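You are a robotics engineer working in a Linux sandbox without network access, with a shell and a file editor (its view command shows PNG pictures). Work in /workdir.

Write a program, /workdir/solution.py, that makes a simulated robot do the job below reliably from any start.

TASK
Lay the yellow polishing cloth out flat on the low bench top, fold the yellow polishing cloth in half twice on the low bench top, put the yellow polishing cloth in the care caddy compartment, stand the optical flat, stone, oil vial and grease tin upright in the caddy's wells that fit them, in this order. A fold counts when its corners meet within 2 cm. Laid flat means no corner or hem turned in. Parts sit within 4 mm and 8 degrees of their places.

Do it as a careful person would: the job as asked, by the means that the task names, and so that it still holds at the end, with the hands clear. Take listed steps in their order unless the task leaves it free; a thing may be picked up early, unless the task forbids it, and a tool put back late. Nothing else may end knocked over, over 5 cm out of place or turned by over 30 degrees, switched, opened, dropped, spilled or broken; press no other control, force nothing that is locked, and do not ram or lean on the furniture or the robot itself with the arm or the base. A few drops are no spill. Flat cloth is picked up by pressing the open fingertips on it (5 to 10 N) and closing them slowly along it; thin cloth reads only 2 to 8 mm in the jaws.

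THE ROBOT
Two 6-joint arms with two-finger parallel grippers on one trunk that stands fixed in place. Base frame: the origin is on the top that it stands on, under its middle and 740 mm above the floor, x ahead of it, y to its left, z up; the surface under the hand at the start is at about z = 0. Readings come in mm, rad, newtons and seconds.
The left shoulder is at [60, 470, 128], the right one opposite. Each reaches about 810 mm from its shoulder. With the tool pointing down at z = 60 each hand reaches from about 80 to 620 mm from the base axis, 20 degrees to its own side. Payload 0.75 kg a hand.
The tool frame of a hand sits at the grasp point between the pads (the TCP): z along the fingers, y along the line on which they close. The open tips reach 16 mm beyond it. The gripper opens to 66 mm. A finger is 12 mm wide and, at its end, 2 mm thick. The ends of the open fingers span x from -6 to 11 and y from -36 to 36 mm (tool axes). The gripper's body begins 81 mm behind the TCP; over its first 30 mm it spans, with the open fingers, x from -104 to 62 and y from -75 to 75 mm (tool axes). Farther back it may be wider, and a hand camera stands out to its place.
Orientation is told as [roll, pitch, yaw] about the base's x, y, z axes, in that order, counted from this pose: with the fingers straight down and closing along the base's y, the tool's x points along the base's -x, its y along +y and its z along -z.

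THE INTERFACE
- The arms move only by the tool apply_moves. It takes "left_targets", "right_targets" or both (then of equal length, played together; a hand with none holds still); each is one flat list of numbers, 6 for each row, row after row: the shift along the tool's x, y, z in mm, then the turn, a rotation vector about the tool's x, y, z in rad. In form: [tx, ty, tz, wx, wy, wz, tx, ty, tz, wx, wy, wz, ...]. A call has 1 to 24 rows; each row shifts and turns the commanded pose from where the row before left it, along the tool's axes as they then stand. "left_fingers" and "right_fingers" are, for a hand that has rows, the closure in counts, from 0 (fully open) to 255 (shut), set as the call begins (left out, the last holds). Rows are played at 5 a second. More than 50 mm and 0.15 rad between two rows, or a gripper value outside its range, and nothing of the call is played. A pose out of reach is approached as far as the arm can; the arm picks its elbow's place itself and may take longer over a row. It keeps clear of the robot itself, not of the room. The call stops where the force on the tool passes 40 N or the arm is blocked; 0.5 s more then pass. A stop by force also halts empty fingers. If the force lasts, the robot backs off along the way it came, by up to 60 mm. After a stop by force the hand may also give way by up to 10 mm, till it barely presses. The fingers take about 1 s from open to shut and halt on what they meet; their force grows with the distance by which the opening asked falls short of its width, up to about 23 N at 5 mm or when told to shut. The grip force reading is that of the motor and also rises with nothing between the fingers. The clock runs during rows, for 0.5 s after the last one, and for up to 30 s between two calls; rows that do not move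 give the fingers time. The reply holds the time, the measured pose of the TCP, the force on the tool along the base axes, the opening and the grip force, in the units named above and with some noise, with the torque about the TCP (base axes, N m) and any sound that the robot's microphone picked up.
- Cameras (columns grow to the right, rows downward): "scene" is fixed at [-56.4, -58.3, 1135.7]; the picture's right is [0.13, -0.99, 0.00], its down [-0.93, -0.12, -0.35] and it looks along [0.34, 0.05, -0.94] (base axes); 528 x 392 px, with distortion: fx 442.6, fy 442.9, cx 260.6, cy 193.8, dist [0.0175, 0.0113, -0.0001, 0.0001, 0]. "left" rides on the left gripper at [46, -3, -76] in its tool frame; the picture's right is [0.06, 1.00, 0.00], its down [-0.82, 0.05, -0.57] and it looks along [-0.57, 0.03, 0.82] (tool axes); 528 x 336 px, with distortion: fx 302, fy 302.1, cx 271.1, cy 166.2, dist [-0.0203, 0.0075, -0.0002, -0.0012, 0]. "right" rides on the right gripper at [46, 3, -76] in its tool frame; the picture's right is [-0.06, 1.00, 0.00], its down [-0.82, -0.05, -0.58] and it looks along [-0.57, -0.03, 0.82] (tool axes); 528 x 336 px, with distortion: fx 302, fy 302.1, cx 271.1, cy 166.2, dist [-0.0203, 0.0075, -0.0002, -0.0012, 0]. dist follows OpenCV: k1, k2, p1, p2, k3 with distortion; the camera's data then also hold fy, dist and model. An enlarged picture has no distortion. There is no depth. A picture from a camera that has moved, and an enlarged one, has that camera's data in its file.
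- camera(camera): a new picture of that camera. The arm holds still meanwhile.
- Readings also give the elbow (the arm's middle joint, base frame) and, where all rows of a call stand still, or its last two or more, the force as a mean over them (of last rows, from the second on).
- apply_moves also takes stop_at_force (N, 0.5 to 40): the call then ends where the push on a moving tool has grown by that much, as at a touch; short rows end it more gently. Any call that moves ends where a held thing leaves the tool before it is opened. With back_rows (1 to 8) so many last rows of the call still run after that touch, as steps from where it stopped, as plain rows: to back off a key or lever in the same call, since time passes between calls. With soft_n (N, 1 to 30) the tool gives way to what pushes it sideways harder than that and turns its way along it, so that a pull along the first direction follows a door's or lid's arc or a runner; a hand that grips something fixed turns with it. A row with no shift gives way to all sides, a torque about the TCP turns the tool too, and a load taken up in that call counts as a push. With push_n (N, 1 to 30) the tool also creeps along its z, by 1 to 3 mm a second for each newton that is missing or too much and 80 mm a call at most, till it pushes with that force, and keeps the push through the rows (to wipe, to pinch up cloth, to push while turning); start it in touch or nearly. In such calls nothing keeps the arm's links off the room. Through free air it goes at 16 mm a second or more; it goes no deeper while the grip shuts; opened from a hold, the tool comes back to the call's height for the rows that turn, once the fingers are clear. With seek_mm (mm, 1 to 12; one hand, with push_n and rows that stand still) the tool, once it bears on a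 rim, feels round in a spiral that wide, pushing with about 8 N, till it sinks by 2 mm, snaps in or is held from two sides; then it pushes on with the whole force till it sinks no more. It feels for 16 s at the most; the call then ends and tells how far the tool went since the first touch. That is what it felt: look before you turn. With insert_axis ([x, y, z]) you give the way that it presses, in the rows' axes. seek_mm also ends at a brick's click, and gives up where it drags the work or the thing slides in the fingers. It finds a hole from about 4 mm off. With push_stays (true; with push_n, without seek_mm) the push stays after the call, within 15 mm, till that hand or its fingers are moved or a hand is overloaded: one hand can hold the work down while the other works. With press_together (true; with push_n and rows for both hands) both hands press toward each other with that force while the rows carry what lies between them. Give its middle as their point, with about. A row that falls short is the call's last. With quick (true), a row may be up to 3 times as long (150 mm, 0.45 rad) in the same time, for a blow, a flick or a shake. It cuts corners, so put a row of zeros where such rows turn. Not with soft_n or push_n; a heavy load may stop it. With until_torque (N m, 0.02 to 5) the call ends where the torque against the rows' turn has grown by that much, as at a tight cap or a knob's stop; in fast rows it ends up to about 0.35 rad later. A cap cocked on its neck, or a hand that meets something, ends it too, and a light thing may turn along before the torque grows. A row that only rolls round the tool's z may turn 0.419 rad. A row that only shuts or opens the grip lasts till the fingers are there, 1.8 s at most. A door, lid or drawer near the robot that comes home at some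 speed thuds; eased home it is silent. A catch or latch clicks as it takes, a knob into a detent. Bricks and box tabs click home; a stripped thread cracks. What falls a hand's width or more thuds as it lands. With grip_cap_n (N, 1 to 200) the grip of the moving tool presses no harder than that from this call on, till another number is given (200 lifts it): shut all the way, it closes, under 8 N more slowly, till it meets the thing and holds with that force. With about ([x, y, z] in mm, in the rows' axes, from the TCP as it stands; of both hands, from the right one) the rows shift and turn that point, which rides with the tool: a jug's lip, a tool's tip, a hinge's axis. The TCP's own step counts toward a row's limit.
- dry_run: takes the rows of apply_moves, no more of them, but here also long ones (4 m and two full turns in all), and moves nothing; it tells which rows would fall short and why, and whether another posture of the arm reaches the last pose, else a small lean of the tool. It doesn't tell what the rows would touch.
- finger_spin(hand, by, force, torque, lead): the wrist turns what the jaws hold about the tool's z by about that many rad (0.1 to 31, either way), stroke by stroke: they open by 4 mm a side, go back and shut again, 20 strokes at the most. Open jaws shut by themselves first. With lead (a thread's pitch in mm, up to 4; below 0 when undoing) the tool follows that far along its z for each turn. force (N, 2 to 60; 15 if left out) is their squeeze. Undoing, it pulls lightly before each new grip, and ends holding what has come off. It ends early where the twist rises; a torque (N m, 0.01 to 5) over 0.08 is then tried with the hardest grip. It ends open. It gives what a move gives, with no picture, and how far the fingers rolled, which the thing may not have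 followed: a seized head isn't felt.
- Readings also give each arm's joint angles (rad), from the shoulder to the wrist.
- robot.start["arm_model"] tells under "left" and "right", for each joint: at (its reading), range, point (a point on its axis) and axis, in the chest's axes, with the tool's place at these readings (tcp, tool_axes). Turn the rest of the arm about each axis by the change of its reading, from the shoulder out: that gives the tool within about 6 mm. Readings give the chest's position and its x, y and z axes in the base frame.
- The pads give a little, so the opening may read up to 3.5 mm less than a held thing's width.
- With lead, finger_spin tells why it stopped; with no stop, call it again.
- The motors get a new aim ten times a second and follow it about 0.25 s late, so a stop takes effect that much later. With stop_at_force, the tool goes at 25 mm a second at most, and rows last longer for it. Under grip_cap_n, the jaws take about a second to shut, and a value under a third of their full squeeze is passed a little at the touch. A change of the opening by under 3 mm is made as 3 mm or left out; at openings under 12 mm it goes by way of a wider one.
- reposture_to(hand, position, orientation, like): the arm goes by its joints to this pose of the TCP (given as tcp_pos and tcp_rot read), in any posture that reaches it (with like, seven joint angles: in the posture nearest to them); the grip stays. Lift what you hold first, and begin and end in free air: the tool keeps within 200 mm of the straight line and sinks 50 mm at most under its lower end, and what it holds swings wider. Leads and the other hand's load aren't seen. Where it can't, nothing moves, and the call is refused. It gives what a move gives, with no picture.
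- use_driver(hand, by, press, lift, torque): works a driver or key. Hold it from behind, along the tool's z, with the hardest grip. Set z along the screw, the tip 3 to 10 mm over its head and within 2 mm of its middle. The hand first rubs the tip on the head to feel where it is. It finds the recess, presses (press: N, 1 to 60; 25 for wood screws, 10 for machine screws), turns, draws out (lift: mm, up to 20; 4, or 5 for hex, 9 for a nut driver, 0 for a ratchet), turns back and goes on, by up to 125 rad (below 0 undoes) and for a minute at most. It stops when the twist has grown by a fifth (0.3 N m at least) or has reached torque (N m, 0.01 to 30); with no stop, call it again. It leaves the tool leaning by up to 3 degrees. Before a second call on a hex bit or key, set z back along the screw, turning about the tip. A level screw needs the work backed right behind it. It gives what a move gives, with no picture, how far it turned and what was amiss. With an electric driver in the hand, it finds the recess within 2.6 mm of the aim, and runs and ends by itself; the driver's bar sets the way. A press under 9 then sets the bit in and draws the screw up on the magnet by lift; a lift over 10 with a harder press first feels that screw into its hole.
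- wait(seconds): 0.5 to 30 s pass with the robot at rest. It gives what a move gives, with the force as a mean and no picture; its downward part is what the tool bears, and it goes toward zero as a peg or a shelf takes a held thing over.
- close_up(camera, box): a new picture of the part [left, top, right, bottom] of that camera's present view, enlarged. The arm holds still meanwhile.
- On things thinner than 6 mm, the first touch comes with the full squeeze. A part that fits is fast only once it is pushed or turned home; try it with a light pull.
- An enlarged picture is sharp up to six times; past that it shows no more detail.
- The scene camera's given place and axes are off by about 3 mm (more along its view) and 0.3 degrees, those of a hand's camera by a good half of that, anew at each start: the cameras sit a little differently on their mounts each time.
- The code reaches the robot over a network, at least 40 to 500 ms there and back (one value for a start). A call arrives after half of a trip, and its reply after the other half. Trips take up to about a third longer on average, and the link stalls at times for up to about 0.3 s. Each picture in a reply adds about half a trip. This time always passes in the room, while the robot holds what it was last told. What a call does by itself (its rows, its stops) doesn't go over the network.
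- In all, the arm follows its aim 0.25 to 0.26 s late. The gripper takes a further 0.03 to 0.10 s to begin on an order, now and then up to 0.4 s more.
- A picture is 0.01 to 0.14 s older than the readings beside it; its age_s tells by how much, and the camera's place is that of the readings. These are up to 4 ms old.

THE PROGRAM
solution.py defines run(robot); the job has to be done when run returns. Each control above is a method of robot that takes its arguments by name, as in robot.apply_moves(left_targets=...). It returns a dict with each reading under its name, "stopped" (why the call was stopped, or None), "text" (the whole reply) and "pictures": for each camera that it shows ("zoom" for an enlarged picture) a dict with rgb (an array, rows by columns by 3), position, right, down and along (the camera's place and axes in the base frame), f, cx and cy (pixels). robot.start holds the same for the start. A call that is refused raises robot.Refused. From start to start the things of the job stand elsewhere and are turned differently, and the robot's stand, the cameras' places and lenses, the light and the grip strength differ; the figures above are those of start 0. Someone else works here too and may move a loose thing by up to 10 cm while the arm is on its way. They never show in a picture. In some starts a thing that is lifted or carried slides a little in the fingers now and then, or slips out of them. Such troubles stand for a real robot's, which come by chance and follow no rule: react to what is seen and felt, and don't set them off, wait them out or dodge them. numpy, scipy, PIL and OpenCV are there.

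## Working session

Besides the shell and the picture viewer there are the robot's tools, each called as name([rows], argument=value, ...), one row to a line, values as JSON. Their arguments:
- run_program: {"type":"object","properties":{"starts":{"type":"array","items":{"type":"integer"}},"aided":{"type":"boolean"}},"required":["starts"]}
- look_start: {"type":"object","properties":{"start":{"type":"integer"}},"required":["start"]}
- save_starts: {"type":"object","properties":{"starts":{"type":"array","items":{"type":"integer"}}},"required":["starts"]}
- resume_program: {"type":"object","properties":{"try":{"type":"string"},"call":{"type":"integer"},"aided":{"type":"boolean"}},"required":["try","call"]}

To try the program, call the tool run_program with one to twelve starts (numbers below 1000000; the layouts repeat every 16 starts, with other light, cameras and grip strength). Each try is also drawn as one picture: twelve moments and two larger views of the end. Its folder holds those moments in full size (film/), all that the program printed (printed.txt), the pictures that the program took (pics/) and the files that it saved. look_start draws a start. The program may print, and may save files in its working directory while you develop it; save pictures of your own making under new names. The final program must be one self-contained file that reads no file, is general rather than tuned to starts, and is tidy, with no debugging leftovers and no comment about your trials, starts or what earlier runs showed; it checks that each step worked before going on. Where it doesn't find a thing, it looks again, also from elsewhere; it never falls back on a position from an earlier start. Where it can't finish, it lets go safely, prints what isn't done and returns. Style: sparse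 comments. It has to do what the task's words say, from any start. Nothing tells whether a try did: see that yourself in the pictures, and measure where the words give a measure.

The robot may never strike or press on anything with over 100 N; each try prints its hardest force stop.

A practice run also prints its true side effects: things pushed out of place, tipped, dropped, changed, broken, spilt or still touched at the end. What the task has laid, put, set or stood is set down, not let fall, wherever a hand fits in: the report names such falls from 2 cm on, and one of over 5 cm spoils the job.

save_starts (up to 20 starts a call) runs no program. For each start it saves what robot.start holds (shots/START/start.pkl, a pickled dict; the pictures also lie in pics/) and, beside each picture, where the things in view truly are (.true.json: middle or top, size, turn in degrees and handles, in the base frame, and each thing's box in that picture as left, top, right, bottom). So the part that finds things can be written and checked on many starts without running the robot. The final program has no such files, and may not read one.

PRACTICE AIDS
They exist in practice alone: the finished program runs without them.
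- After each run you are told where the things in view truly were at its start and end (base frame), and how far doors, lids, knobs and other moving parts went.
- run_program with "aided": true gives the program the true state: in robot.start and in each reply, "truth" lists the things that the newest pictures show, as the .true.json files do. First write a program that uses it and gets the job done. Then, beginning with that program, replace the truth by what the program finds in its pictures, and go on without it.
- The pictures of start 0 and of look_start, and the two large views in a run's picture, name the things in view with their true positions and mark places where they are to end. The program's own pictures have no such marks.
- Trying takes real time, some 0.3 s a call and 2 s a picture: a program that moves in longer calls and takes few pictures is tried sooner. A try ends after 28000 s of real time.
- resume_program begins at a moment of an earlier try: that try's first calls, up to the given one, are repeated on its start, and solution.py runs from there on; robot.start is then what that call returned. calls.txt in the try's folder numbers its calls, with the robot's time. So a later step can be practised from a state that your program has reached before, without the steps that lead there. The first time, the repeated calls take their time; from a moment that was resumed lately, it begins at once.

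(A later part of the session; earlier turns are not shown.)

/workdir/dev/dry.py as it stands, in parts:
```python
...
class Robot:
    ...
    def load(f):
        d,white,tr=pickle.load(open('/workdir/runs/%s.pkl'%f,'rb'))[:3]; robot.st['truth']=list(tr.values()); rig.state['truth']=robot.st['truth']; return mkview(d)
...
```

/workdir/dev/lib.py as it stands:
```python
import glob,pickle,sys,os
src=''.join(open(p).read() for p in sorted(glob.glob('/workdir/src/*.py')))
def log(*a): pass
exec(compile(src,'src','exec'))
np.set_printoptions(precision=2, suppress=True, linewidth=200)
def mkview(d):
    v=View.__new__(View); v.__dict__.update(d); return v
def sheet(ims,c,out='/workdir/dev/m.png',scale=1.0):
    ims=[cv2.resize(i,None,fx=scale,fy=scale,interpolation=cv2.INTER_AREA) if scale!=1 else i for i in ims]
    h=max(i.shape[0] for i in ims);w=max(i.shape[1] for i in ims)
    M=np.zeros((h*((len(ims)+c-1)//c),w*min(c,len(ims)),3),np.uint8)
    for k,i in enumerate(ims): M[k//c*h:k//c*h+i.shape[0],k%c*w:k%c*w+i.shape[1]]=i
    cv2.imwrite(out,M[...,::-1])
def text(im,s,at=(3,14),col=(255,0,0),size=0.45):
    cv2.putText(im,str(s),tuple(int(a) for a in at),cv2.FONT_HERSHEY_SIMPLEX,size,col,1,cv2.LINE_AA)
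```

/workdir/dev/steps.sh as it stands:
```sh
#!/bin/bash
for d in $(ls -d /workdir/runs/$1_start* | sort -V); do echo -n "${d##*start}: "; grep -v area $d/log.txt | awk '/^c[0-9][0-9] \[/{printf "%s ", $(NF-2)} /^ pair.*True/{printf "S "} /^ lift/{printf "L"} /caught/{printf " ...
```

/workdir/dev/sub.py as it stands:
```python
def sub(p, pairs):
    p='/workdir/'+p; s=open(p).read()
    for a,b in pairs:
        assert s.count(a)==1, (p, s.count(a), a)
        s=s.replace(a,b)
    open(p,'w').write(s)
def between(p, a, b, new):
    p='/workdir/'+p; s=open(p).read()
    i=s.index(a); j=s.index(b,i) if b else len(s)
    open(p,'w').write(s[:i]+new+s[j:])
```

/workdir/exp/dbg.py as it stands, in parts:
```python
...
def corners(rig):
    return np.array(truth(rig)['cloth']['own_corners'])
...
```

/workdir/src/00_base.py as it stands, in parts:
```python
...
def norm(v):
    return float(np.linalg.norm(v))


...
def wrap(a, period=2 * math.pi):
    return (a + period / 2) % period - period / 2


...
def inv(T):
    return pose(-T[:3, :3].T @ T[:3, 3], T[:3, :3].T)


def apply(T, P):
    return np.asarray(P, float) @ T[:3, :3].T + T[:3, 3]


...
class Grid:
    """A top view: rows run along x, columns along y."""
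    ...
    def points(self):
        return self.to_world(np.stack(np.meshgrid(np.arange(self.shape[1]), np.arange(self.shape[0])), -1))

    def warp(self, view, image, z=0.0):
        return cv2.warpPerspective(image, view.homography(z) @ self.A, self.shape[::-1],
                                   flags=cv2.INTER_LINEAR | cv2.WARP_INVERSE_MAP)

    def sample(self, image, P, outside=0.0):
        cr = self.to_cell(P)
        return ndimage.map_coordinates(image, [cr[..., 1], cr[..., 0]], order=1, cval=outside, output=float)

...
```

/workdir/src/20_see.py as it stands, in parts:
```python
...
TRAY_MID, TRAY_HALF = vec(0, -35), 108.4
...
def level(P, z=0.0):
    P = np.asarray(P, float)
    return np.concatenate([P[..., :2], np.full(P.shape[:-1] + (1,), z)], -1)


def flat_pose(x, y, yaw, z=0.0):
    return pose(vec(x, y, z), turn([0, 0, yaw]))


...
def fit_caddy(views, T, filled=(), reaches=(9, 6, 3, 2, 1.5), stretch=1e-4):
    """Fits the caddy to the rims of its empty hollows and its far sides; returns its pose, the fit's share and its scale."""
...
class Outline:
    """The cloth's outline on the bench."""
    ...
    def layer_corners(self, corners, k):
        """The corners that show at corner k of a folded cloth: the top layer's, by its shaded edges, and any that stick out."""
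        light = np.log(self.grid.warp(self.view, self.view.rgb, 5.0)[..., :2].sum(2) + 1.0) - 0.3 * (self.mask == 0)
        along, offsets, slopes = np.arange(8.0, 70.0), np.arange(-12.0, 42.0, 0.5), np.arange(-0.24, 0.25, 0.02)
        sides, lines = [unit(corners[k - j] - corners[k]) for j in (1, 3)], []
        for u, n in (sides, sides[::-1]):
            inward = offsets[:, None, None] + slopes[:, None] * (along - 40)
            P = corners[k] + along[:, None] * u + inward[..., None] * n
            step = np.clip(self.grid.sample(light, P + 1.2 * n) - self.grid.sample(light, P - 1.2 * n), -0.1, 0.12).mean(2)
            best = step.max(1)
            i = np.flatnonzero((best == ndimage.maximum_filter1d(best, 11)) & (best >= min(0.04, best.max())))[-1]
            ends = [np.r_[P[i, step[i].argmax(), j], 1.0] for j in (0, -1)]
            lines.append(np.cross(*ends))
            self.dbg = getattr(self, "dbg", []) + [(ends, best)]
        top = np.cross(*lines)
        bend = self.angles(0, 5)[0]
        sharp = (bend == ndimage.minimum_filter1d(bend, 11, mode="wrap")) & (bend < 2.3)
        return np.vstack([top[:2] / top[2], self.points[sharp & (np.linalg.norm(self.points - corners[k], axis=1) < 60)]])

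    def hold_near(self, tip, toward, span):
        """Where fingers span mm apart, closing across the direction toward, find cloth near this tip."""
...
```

View /workdir/dev/m.png

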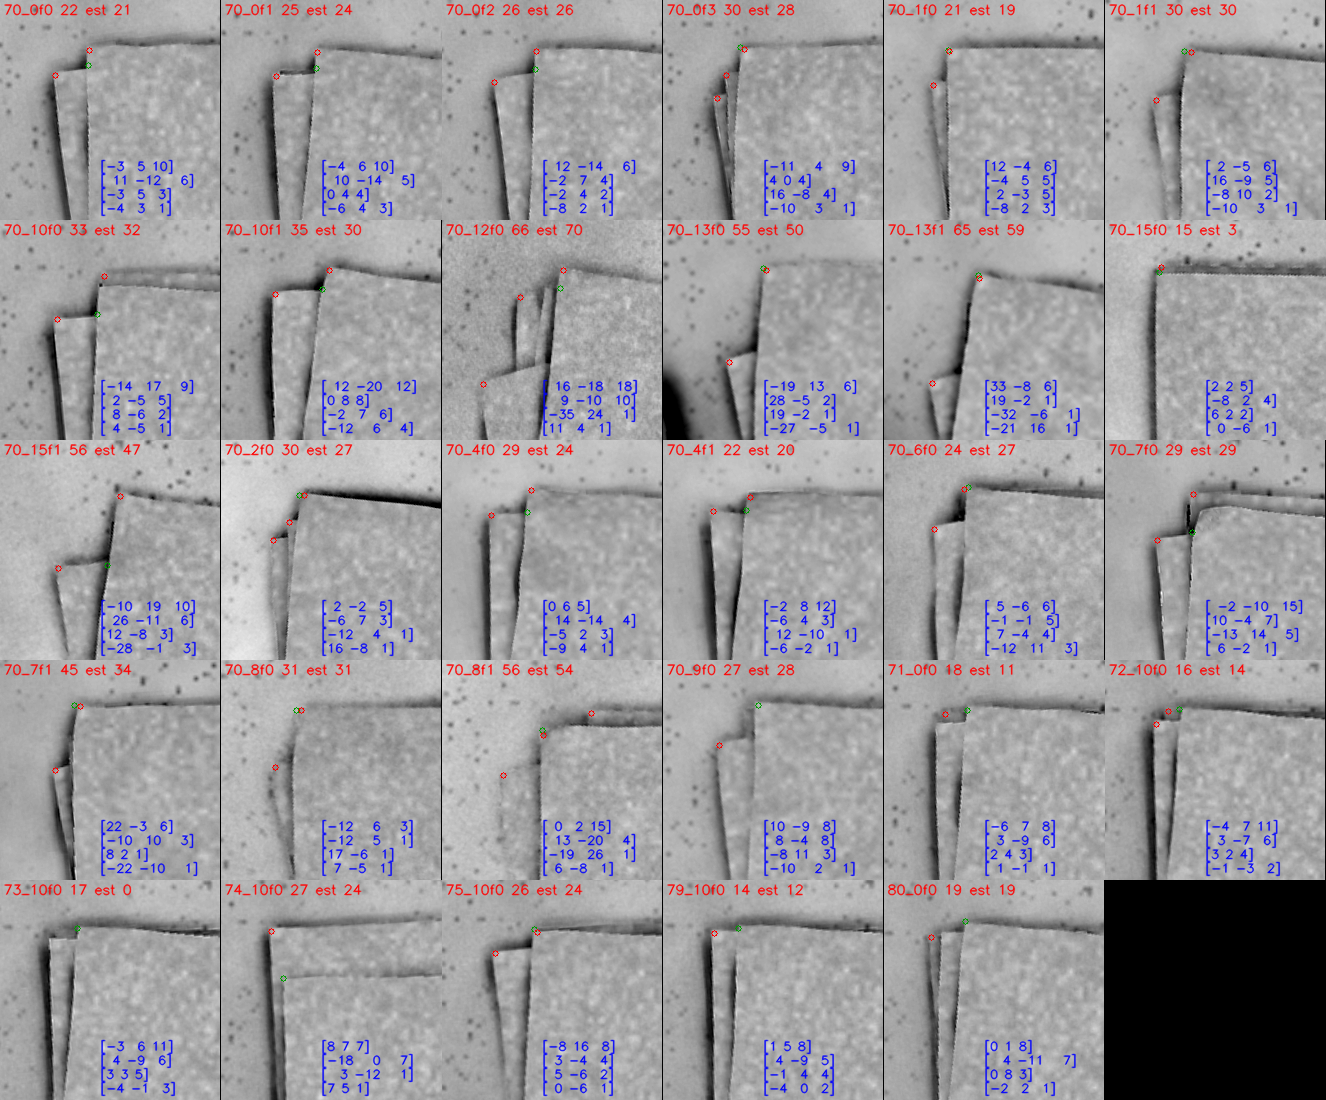

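```bash
cd /workdir; cat > dev/ed.py <<'EOF'
from sub import *
sub('src/20_see.py',[
('''            step = np.clip(self.grid.sample(light, P + 1.2 * n) - self.grid.sample(light, P - 1.2 * n), -0.1, 0.12).mean(2)
''','''            step = self.grid.sample(light, P + 1.2 * n) - self.grid.sample(light, P - 1.2 * n)
            step = np.minimum(np.median(step, 2), np.tanh(step / 0.15).mean(2) * 0.15)
'''),
('''        sharp = (bend == ndimage.minimum_filter1d(bend, 11, mode="wrap")) & (bend < 2.3)
        return np.vstack([top[:2] / top[2], self.points[sharp & (np.linalg.norm(self.points - corners[k], axis=1) < 60)]])
''','''        sharp = (bend == ndimage.minimum_filter1d(bend, 11, mode="wrap")) & (bend < 2.3)
        sharp[(self.points @ np.transpose(sides) @ [[1, 3], [3, 1]]).argmin(0)] = True
        return np.vstack([top[:2] / top[2], self.points[sharp & (np.linalg.norm(self.points - corners[k], axis=1) < 70)]])
'''),
])
EOF
cd dev; python3 ed.py; python3 v4.py 0 99 | cut -c1-150; cat > v5.py <<'EOF'
from lib import *
ims=[]
for f in sorted(glob.glob('../runs/%s_start*/g?.pkl'%sys.argv[1])):
    d=pickle.load(open(f,'rb')); v=mkview(d[0]); o=Outline(v,9)
    c=d[2]['caddy']; T=flat_pose(*c['centre'][:2],math.radians(c['yaw'])); C=np.array(d[2]['cloth']['own_corners'])
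    T2,sh,_=fit_caddy([v],T); 
    P=apply(inv(T2),level(o.points))[:,:2]-TRAY_MID; oc=apply(inv(T),C)[:,:2].mean(0)-TRAY_MID; s=np.sign(oc)
    P=P*s; r=cv2.minAreaRect(P.astype(np.float32))
    print(f[8:-4],round(sh,2),'lo',P.min(0).round(),'hi',P.max(0).round(),'ang',round(wrap(r[2],90)),'hand',s[0]*s[1],'yaw',c['yaw'],'spread %.0f'%max(norm((a-b)[:2]) for a in C for b in C),C[:,2])
    g=Grid(o.mid-150,o.mid+150,1.0); im=g.warp(v,v.rgb,9)[::-1,::-1].copy(); text(im,f[12:-4]); ims.append(im)
sheet(ims,4)
EOF
python3 v5.py 070
```

```text
070_start0/f0 22 22 [154. 161. 171. 156.] [[0.118, 0.023, 0.028], [0.138, 0.022, 0.109, 0.016, 0.015]]
070_start0/f1 25 26 [153. 162. 164. 158.] [[0.115, 0.027, 0.027], [0.138, 0.024, 0.015, 0.11, 0.016, 0.017]]
070_start0/f2 26 27 [151. 161. 168. 158.] [[0.114, 0.022, 0.016], [0.13, 0.122]]
070_start0/f3 30 28 [156. 157. 178. 158.] [[0.128, 0.015], [0.103, 0.11, 0.017]]
070_start1/f0 21 20 [157. 162. 176. 155.] [[0.149, 0.017, 0.019], [0.119, 0.112]]
070_start1/f1 30 30 [155. 163. 177. 152.] [[0.122, 0.018, 0.017, 0.017], [0.106, 0.136, 0.015, 0.016]]
070_start10/f0 33 34 [163. 176. 162. 155.] [[0.102, 0.067, 0.027, 0.019], [0.108, 0.135, 0.019, 0.017]]
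070_start10/f1 35 31 [150. 164. 169. 155.] [[0.096, 0.074, 0.017], [0.141, 0.116]]
070_start12/f0 66 71 [159. 170. 172. 159.] [[0.079, 0.034, 0.019, 0.017, 0.019], [0.098, 0.04, 0.145, 0.016]]
070_start13/f0 55 51 [161. 163. 201. 154.] [[0.102, 0.017], [0.035, 0.144, 0.015]]
070_start13/f1 65 58 [158. 162. 212. 155.] [[0.111], [0.147]]
070_start15/f0 15 4 [161. 159. 157. 154.] [[0.136, 0.128], [0.15]]
070_start15/f1 56 47 [154. 169. 191. 154.] [[0.085, 0.033, 0.03, 0.023], [0.075, 0.146, 0.018, 0.018, 0.017]]
070_start2/f0 30 27 [152. 162. 180. 154.] [[0.126, 0.018, 0.018], [0.097, 0.096, 0.023]]
070_start4/f0 29 25 [157. 159. 168. 159.] [[0.114, 0.044, 0.021], [0.139, 0.135]]
070_start4/f1 22 22 [159. 162. 173. 157.] [[0.098, 0.026, 0.017], [0.144, 0.126]]
070_start6/f0 24 27 [158. 164. 153. 158.] [[0.125, 0.028, 0.021], [0.115, 0.021, 0.114]]
070_start7/f0 29 30 [164. 169. 160. 153.] [[0.121, 0.062, 0.029], [0.108, 0.096, 0.016]]
070_start7/f1 45 34 [156. 159. 188. 156.] [[0.129], [0.093, 0.14, 0.016]]
070_start8/f0 31 32 [157. 159. 183. 155.] [[0.129, 0.018], [0.091, 0.124, 0.015]]
070_start8/f1 56 55 [158. 179. 163. 159.] [[0.092, 0.023], [0.086, 0.119]]
070_start9/f0 27 29 [157. 165. 152. 154.] [[0.115, 0.02, 0.021], [0.124, 0.068, 0.015]]
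071_start0/f0 18 18 [158. 167. 158. 156.] [[0.125], [0.15, 0.103, 0.016]]
072_start10/f0 16 15 [160. 168. 154. 155.] [[0.143], [0.15, 0.132, 0.018, 0.018]]
073_start10/f0 17 15 [158. 166. 153. 155.] [[0.143, 0.027], [0.15, 0.131, 0.017, 0.016, 0.019]]
074_start10/f0 27 25 [166. 164. 148. 157.] [[0.149, 0.07], [0.15, 0.089, 0.016, 0.018]]
075_start10/f0 26 25 [162. 174. 153. 155.] [[0.101, 0.021], [0.139, 0.13, 0.019, 0.015]]
079_start10/f0 14 13 [157. 163. 157. 158.] [[0.141, 0.019], [0.15, 0.128, 0.015, 0.018]]
080_start0/f0 19 18 [154. 162. 158. 154.] [[0.12, 0.019], [0.149, 0.115, 0.016, 0.021]]
070_start0/g0 0.82 lo [-85. -90.] hi [87. 77.] ang -4 hand -1.0 yaw 160.0 spread 21 [14. 11.  6.  8.]
070_start1/g0 0.68 lo [-89. -91.] hi [77. 74.] ang -3 hand -1.0 yaw 6.0 spread 14 [12. 10. 11.  9.]
070_start10/g0 0.87 lo [-104.  -89.] hi [ 77. 102.] ang 9 hand 1.0 yaw -147.0 spread 35 [14. 11.  7.  8.]
070_start12/g0 0.89 lo [ -88. -113.] hi [96. 73.] ang -5 hand -1.0 yaw 11.0 spread 66 [ 6. 21.  7. 16.]
070_start13/g0 0.82 lo [-111.  -90.] hi [ 82. 102.] ang 0 hand 1.0 yaw -126.0 spread 47 [9. 6. 8. 6.]
070_start15/g0 0.41 lo [-98. -66.] hi [ 80. 108.] ang 8 hand 1.0 yaw -133.0 spread 14 [ 8.  9. 10.  6.]
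070_start2/g0 0.64 lo [-80. -98.] hi [95. 76.] ang -8 hand -1.0 yaw 142.0 spread 21 [ 9.  6.  8. 10.]
070_start4/g0 0.89 lo [ -97. -112.] hi [102.  69.] ang -17 hand -1.0 yaw -13.0 spread 35 [13. 11.  6. 13.]
070_start6/g0 0.82 lo [-94. -88.] hi [79. 77.] ang 2 hand 1.0 yaw -83.0 spread 24 [12. 12. 11. 14.]
070_start7/g0 0.83 lo [ -88. -106.] hi [99. 75.] ang -9 hand -1.0 yaw -68.0 spread 27 [11. 14.  6. 20.]
070_start8/g0 0.82 lo [ -81. -102.] hi [96. 80.] ang -9 hand -1.0 yaw 20.0 spread 28 [8. 7. 8. 6.]
070_start9/g0 0.83 lo [-84. -84.] hi [89. 79.] ang -3 hand -1.0 yaw -8.0 spread 26 [10. 15.  6. 14.]
```

View /workdir/dev/m.png

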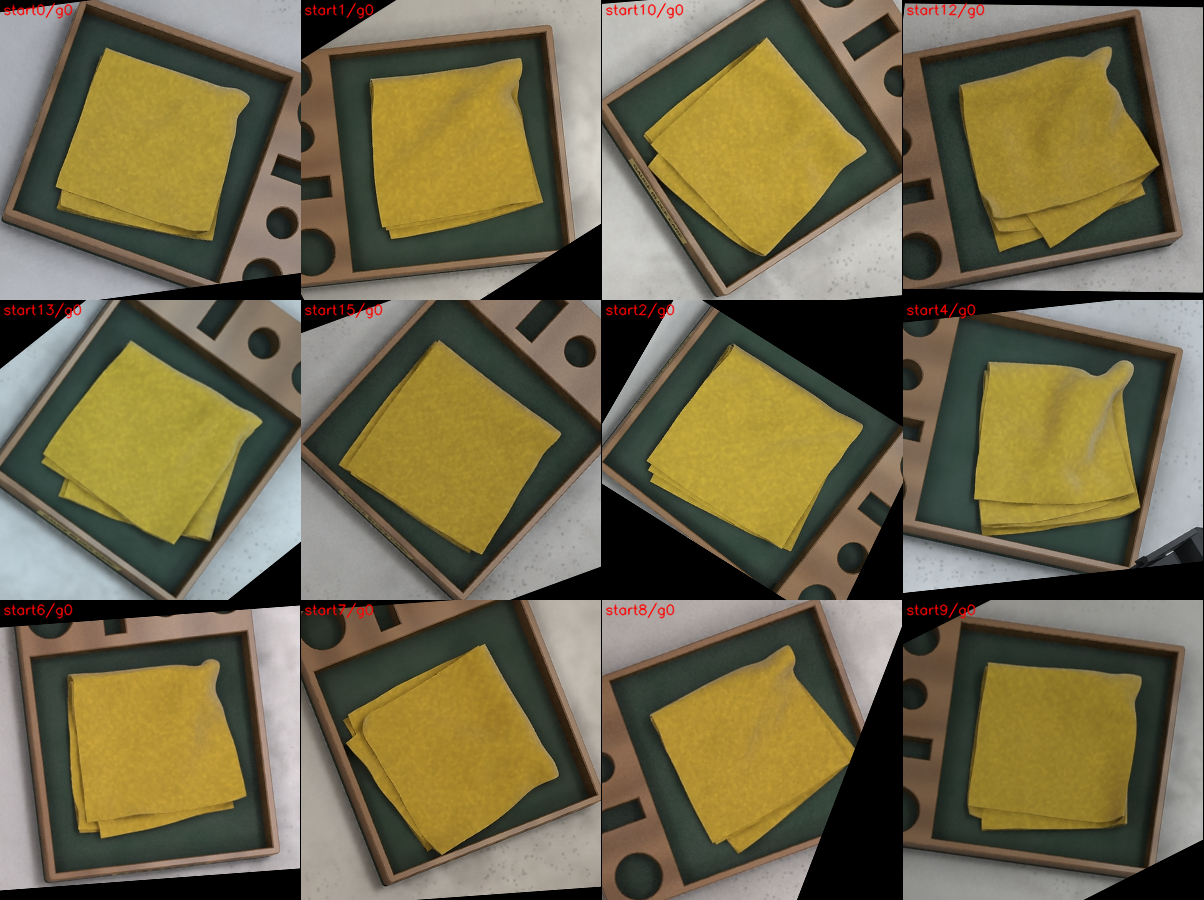

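```bash
cd /workdir; dev/steps.sh 070 | sed 's/v[012]=[0-9.]* //g; s/\(t 0\.[0-9]* \)\+/t.. /g' | cut -c1-520; grep -h -A1 "^ lift" runs/070_start*/log.txt | grep pinch | sed 's/.*), \([0-9.]*\))]/\1/' | tr '\n' ' '
```

```text
0: 0.24 Lc1.8 H c1.8 0.56 S 0.96 sm 0.99 FOLD [22.0] stow=21.1/17 0.26 Lc1.8 H c2.0 0.44 S 0.83 S 0.98 sm 0.99 t.. t 1.0 FOLD [25.2] 0.27 Lc1.8 H c1.8 0.52 S 0.8 S 0.98 FOLD [25.6] 0.27 Lc1.8 H c1.8 0.59 S 0.98 FOLD [29.5] 
1: 0.21 Lc1.8 0.46 S 0.92 S 0.95 S 0.96 sm 0.99 t 1.0 FOLD [20.9] stow=14.2/17 0.25 Lc0.0 c0.0 c2.4 H c4.2 H c1.8 0.28 S 0.29 Lc1.8 H 0.25 Lc1.4 0.29 S 0.75 S 0.95 comb1 0.96 t.. FOLD [29.8] 
2: 0.22 Lc1.9 H c1.9 0.55 S 0.95 sm 0.99 FOLD [29.5] stow=21.4/10 0.26 Lc2.6 H c3.0 H c2.2 0.28 Lc3.7 H c3.0 H c3.0 0.31 S 0.35 S 0.43 Lc3.0 H c1.5 0.4 Lc1.9 0.44 S 0.45 Lc2.2 0.48 S 0.52 S STOP 0.52 S 0.5 S 0.61 S 0.89 sm 0.92 comb1 0.93 S 0.94 sm 0.96 S 0.95 sm 0.98 S 0.9 sm 0.91 
4: 0.22 Lc1.8 0.33 Lc1.8 H c1.8 0.47 S 0.94 sm 0.97 t 1.0 FOLD [29.2] stow=35.4/-3 0.25 Lc4.6 H c2.2 H c1.6 0.26 Lc2.2 H c1.6 0.46 S 0.98 comb3 0.98 t.. FOLD [22.2] 0.28 S FAILED 0.2 S p0 0.24 Lc1.7 H c1.4 0.5 S 0.47 Lc1.8 0.51 S 0.78 S 0.91 S 0.9 S 0.97 
6: 0.21 Lc2.3 0.35 S STOP 0.23 Lc1.7 H c2.0 0.46 Lc0.0 c0.0 c0.0 c0.0 c1.7 0.53 S 0.94 sm 0.97 comb2 0.97 t.. FOLD [24.2] stow=24.4/14 0.26 Lc2.9 H c2.3 H c7.8 0.33 Lc3.2 H c2.6 H c2.0 0.52 S 0.7 Lc1.4 0.41 Lp0 0.42 Lc1.7 H c1.7 0.39 Lc2.0 0.37 Lc1.7 H c2.0 H c0.0 c0.0 c0.0 0.25 
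7: 0.22 Lc1.8 0.46 Lc2.1 H c1.3 0.55 S 0.93 sm 0.97 comb1 0.98 TURN1 0.55 0.56 S 1.0 t 1.0 FOLD [29.2] stow=27.1/2 0.27 Lc1.8 H c1.8 0.54 S 0.93 sm 0.92 S 0.91 sm 0.93 S 0.9 sm 0.9 comb0 0.9 TURN0 0.57 0.57 S 0.97 sm 0.99 FOLD [44.6] 0.27 Lc2.6 H c3.9 H c1.8 H c2.3 0.33 Lc1.3 0.32 Lc2.1 0.41 
8: 0.21 Lc0.0 c1.8 H c1.4 0.49 S 0.51 S 0.79 S 0.98 t 1.0 FOLD [31.4] stow=28.5/6 0.25 Lc0.7 c2.8 H c2.4 H c1.8 0.37 S 0.49 S 0.9 S 1.0 comb1 0.99 t 1.0 TURN1 0.61 0.62 S 1.0 FOLD [56.0] 0.28 Lc1.8 H c1.8 0.48 S 0.77 S 0.96 sm 0.97 S 0.92 S 0.98 comb3 1.0 t.. t 1.0 
9: 0.22 Lc6.2 H c1.8 0.45 S 0.97 sm 0.98 t 1.0 t 1.0 t 1.0 FOLD [26.9] stow=26.1/19 0.25 Lc2.3 H c2.1 H c2.8 H c1.6 0.47 Lc2.1 H c1.6 0.33 Lc4.4 H c1.6 0.39 Lc1.6 H c0.0 c1.6 0.56 S 0.86 S 0.88 sm 0.96 comb3 0.97 TURN3 0.5 0.5 S 0.47 S 0.5 S 0.5 S 0.51 S 0.48 
10: 0.21 Lc1.8 H c2.0 0.43 Lc2.0 H c6.0 0.55 S 0.97 sm 1.0 t 1.0 FOLD [32.5] stow=35.0/4 0.27 Lc2.8 H c0.0 c3.5 H c7.2 H c2.5 0.34 S 0.48 S 0.36 Lc1.8 H c2.8 0.5 Lc1.8 H c1.8 0.49 S 0.64 S 0.97 sm 0.98 S 0.95 sm 0.98 t.. FOLD [35.4] 0.27 Lc1.8 H c0.0 c1.8 0.46 Lc2.0 0.47 
12: 0.22 Lc0.0 c1.7 H c1.7 0.43 Lc1.3 H c1.7 0.59 S 0.84 S 0.98 comb2 0.98 TURN2 0.61 0.61 LSTOP 0.22 Lc1.5 0.62 S 0.9 S 0.95 sm 0.96 comb1 0.95 TURN1 0.54 0.56 S 0.67 S STOP 0.64 S 1.0 t 1.0 FOLD [66.1] stow=65.9/-4 0.27 Lc1.9 H c0.0 c1.5 0.52 S 0.5 S 0.54 S 0.35 Lc1.7 H c1.5 0.41 Lc1.7 H c1.7 0.45 
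13: 0.22 Lc1.9 H c7.0 0.51 S 0.62 S 0.93 sm 0.93 comb3 0.93 TURN3 0.59 0.59 S 0.97 sm 0.99 FOLD [55.0] stow=47.4/-3 0.27 Lc1.8 H c1.2 0.49 Lc1.9 0.5 S 0.5 S 0.67 S 0.91 S 0.97 comb0 0.98 TURN0 0.57 0.58 S 0.99 comb3 1.0 FOLD [65.1] 0.29 S p0 0.3 Lc2.0 H c0.0 c0.0 c1.8 0.38 Lc0.0 c1.8 H c1.8 0.39 Lc2.2 0.44 Lc1.8 0.54 
15: 0.22 Lc1.1 H c1.8 0.48 S 0.9 S 1.0 t 1.0 FOLD [15.0] stow=14.2/10 0.26 L0.27 Lp0 0.27 Lc2.0 H c1.8 0.57 S 0.79 S p0 0.79 S 0.93 sm 0.95 comb3 0.95 TURN3 0.61 0.62 S 0.89 sm 0.89 S 0.99 sm 1.0 comb3 1.0 FOLD [55.9] 0.28 S FAILED 0.17 Lc1.8 0.54 S 0.71 S 0.71 S 0.95 S 0.88 
3.4 2.8 4.2 2.6 6.3 3.1 2.8 3.1 7.5 3.2 4.0 4.8 4.0 4.0 2.5 6.1 3.2 2.5 3.0 4.2 4.0 2.9 8.8 7.2 2.2 3.7 4.2 5.8 3.4 9.9 0.7 0.0 3.5 3.8 7.0 3.0 8.5 3.0 3.7 2.6 1.8 4.8 5.5 2.9 2.6 3.1 2.6 3.2 2.3 6.1 3.5 3.8 0.0 2.9 3.2 3.5 1.8 2.3 3.4 3.1 2.9 2.3 2.4 3.1 2.4 5.8 2.1 3.5 2.3 2.1 
```

```bash
cd /workdir; grep -B6 -A22 "^FAILED" runs/070_start4/log.txt | cut -c1-200 | head -40; grep -B5 -A2 "STOP" runs/070_start{2,6,12}/log.txt | cut -c1-260
```

```text
c12 area 26222 t 1067.7 call 571
   quad [159.5 162.1 173.6 157.6] [ 6.6  0.5 10.8  5.5] [208.3 215.7]
 pair 4.7 [361.2 125.8] [200.1 114. ] 313 True
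  plan (array([ 0., 90.]), array([-0.5,  0.2]), np.float64(-1.0), np.float64(86.0)) 0.0
  pinch [('left', array([-5.1, -1.5,  7. ]), 6.2), ('right', array([9.3, 0.6, 2.9]), 3.4)]
   gap 169 109
FAILED Traceback (most recent call last):
  File "solution.py", line 2373, in main
    n += bool(trial(rig, bench, cloth, cloth.flatten(), rng, n))
                                       ~~~~~~~~~~~~~^^
  File "solution.py", line 1725, in flatten
    self.step()
    ~~~~~~~~~^^
  File "solution.py", line 1705, in step
    return self.spread(*plan)
           ~~~~~~~~~~~^^^^^^^
  File "solution.py", line 1624, in spread
    stopped = rig.follow({h: w[first:last] for h, w in ways.items()}, 25)
  File "solution.py", line 446, in follow
    return self.play(paths, fingers, **options)
           ~~~~~~~~~^^^^^^^^^^^^^^^^^^^^^^^^^^^
  File "solution.py", line 2201, in _checked
    s = _play(self, paths, fingers, **o)
  File "solution.py", line 417, in play
    raise Failed("the %s hand cannot reach %s" % (hand, T[:3, 3].round()))
<run_path>.Failed: the left hand cannot reach [515.  19. 299.]

c13 [[439, 32, 45], [432, 20, 64], [418, 19, 56], [424, 21, 43]] sides [23.5 16.2 14.5 18.7] 0.2 top 64.0
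c13 area 19648 t 1117.5 call 590
runs/070_start2/log.txt-c13 area 48626 t 1134.6 call 629
runs/070_start2/log.txt-   quad [292.6 307.9 299.  308.7] [  3.1   7.6 203.7   3. ] [17.4 13.4]
runs/070_start2/log.txt- pair 5.6 [ 200.  -193.5] [193.9 111.9] 313 True
runs/070_start2/log.txt-  plan (array([-30.,   0.]), array([0., 0.]), np.float64(-1.0), np.float64(-1.0)) 0.0
runs/070_start2/log.txt-  pinch [('left', array([-1.3,  0.6,  0.3]), 1.1), ('right', array([ 0.5, -0.3,  0.3]), 3.3)]
runs/070_start2/log.txt:    STOP 637 stopped in row 3 (left hand): the held thing left the tool; the commanded pose is now the measured one [0.0, 3.3]
runs/070_start2/log.txt-c14 [[475, -211, 26], [201, -185, 1], [189, 99, 4], [190, -204, 1]] sides [276.4 284.3 303.  286.2] 0.52 top 26.0
runs/070_start2/log.txt-c14 area 48162 t 1180.9 call 650
--
runs/070_start6/log.txt- pair 5.7 [ 179.9 -313.8] [308.5 -56. ] 313 True
runs/070_start6/log.txt-  plan (array([0., 0.]), array([0.2, 0. ]), np.float64(1.0), np.float64(27.0)) 0.0
runs/070_start6/log.txt-  pinch [('left', array([-1.4, -1.7,  0.8]), 3.8), ('right', array([-1.5,  0.3,  0.2]), 5.2)]
runs/070_start6/log.txt-   gap 265 260
runs/070_start6/log.txt-   gap 265 259
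runs/070_start6/log.txt:    STOP 116 stopped in row 8 (left hand): the held thing left the tool; the commanded pose is now the measured one [0.0, 3.2]
runs/070_start6/log.txt-   gap 265 276
runs/070_start6/log.txt-c02 [[267, -90, 3], [478, -102, 1], [498, -102, 4], [240, -96, 8]] sides [211.4  20.2 258.1  28.1] 0.23 top 50.0
--
runs/070_start12/log.txt-c07 [[332, 124, 1], [247, 101, 19], [263, -205, 2], [315, -190, 3]] sides [ 89.9 306.9  54.1 314.5] 0.61 top 19.0
runs/070_start12/log.txt-c07 area 60122 t 512.4 call 281
runs/070_start12/log.txt-   quad [180.  325.9 197.3 312.4] [4.3 0.3 9.2 8.1] [61.  83.5]
runs/070_start12/log.txt- lift left [414.1  90.9   0. ]
runs/070_start12/log.txt-  pinch [('left', array([-1.7,  1.1,  1. ]), 2.5)]
runs/070_start12/log.txt:    STOP 291 stopped in row 16 (left hand): the held thing left the tool; the commanded pose is now the measured one [0.0, 35.7]
runs/070_start12/log.txt-c08 [[365, 136, 27], [442, 126, 19], [384, 10, 1], [359, 73, 2]] sides [ 78.1 130.9  67.8  68. ] 0.22 top 51.0
runs/070_start12/log.txt-c08 area 20698 t 549.0 call 298
--
runs/070_start12/log.txt-c16 area 65828 t 887.7 call 460
runs/070_start12/log.txt-   quad [269.9 282.2 262.6 326.7] [13.1 45.6 86.8  9.5] [31.9 45.7]
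runs/070_start12/log.txt- pair 6.5 [187.9 113.1] [ 174.7 -200.3] 313 True
runs/070_start12/log.txt-  plan (array([0., 0.]), array([0., 0.]), np.float64(-1.0), np.float64(2.0)) 0.0
runs/070_start12/log.txt-  pinch [('left', array([1.7, 0.4, 1.6]), 0.9), ('right', array([-2.3, -0.1, -0.2]), 2.7)]
runs/070_start12/log.txt:    STOP 468 stopped in row 3 (left hand): the held thing left the tool; the commanded pose is now the measured one [0.2, 2.7]
runs/070_start12/log.txt-c17 [[163, 108, 8], [157, -200, 7], [429, -102, 2], [204, 99, 9]] sides [308.1 289.2 301.8  42. ] 0.64 top 29.0
runs/070_start12/log.txt-c17 area 63508 t 931.5 call 481
```

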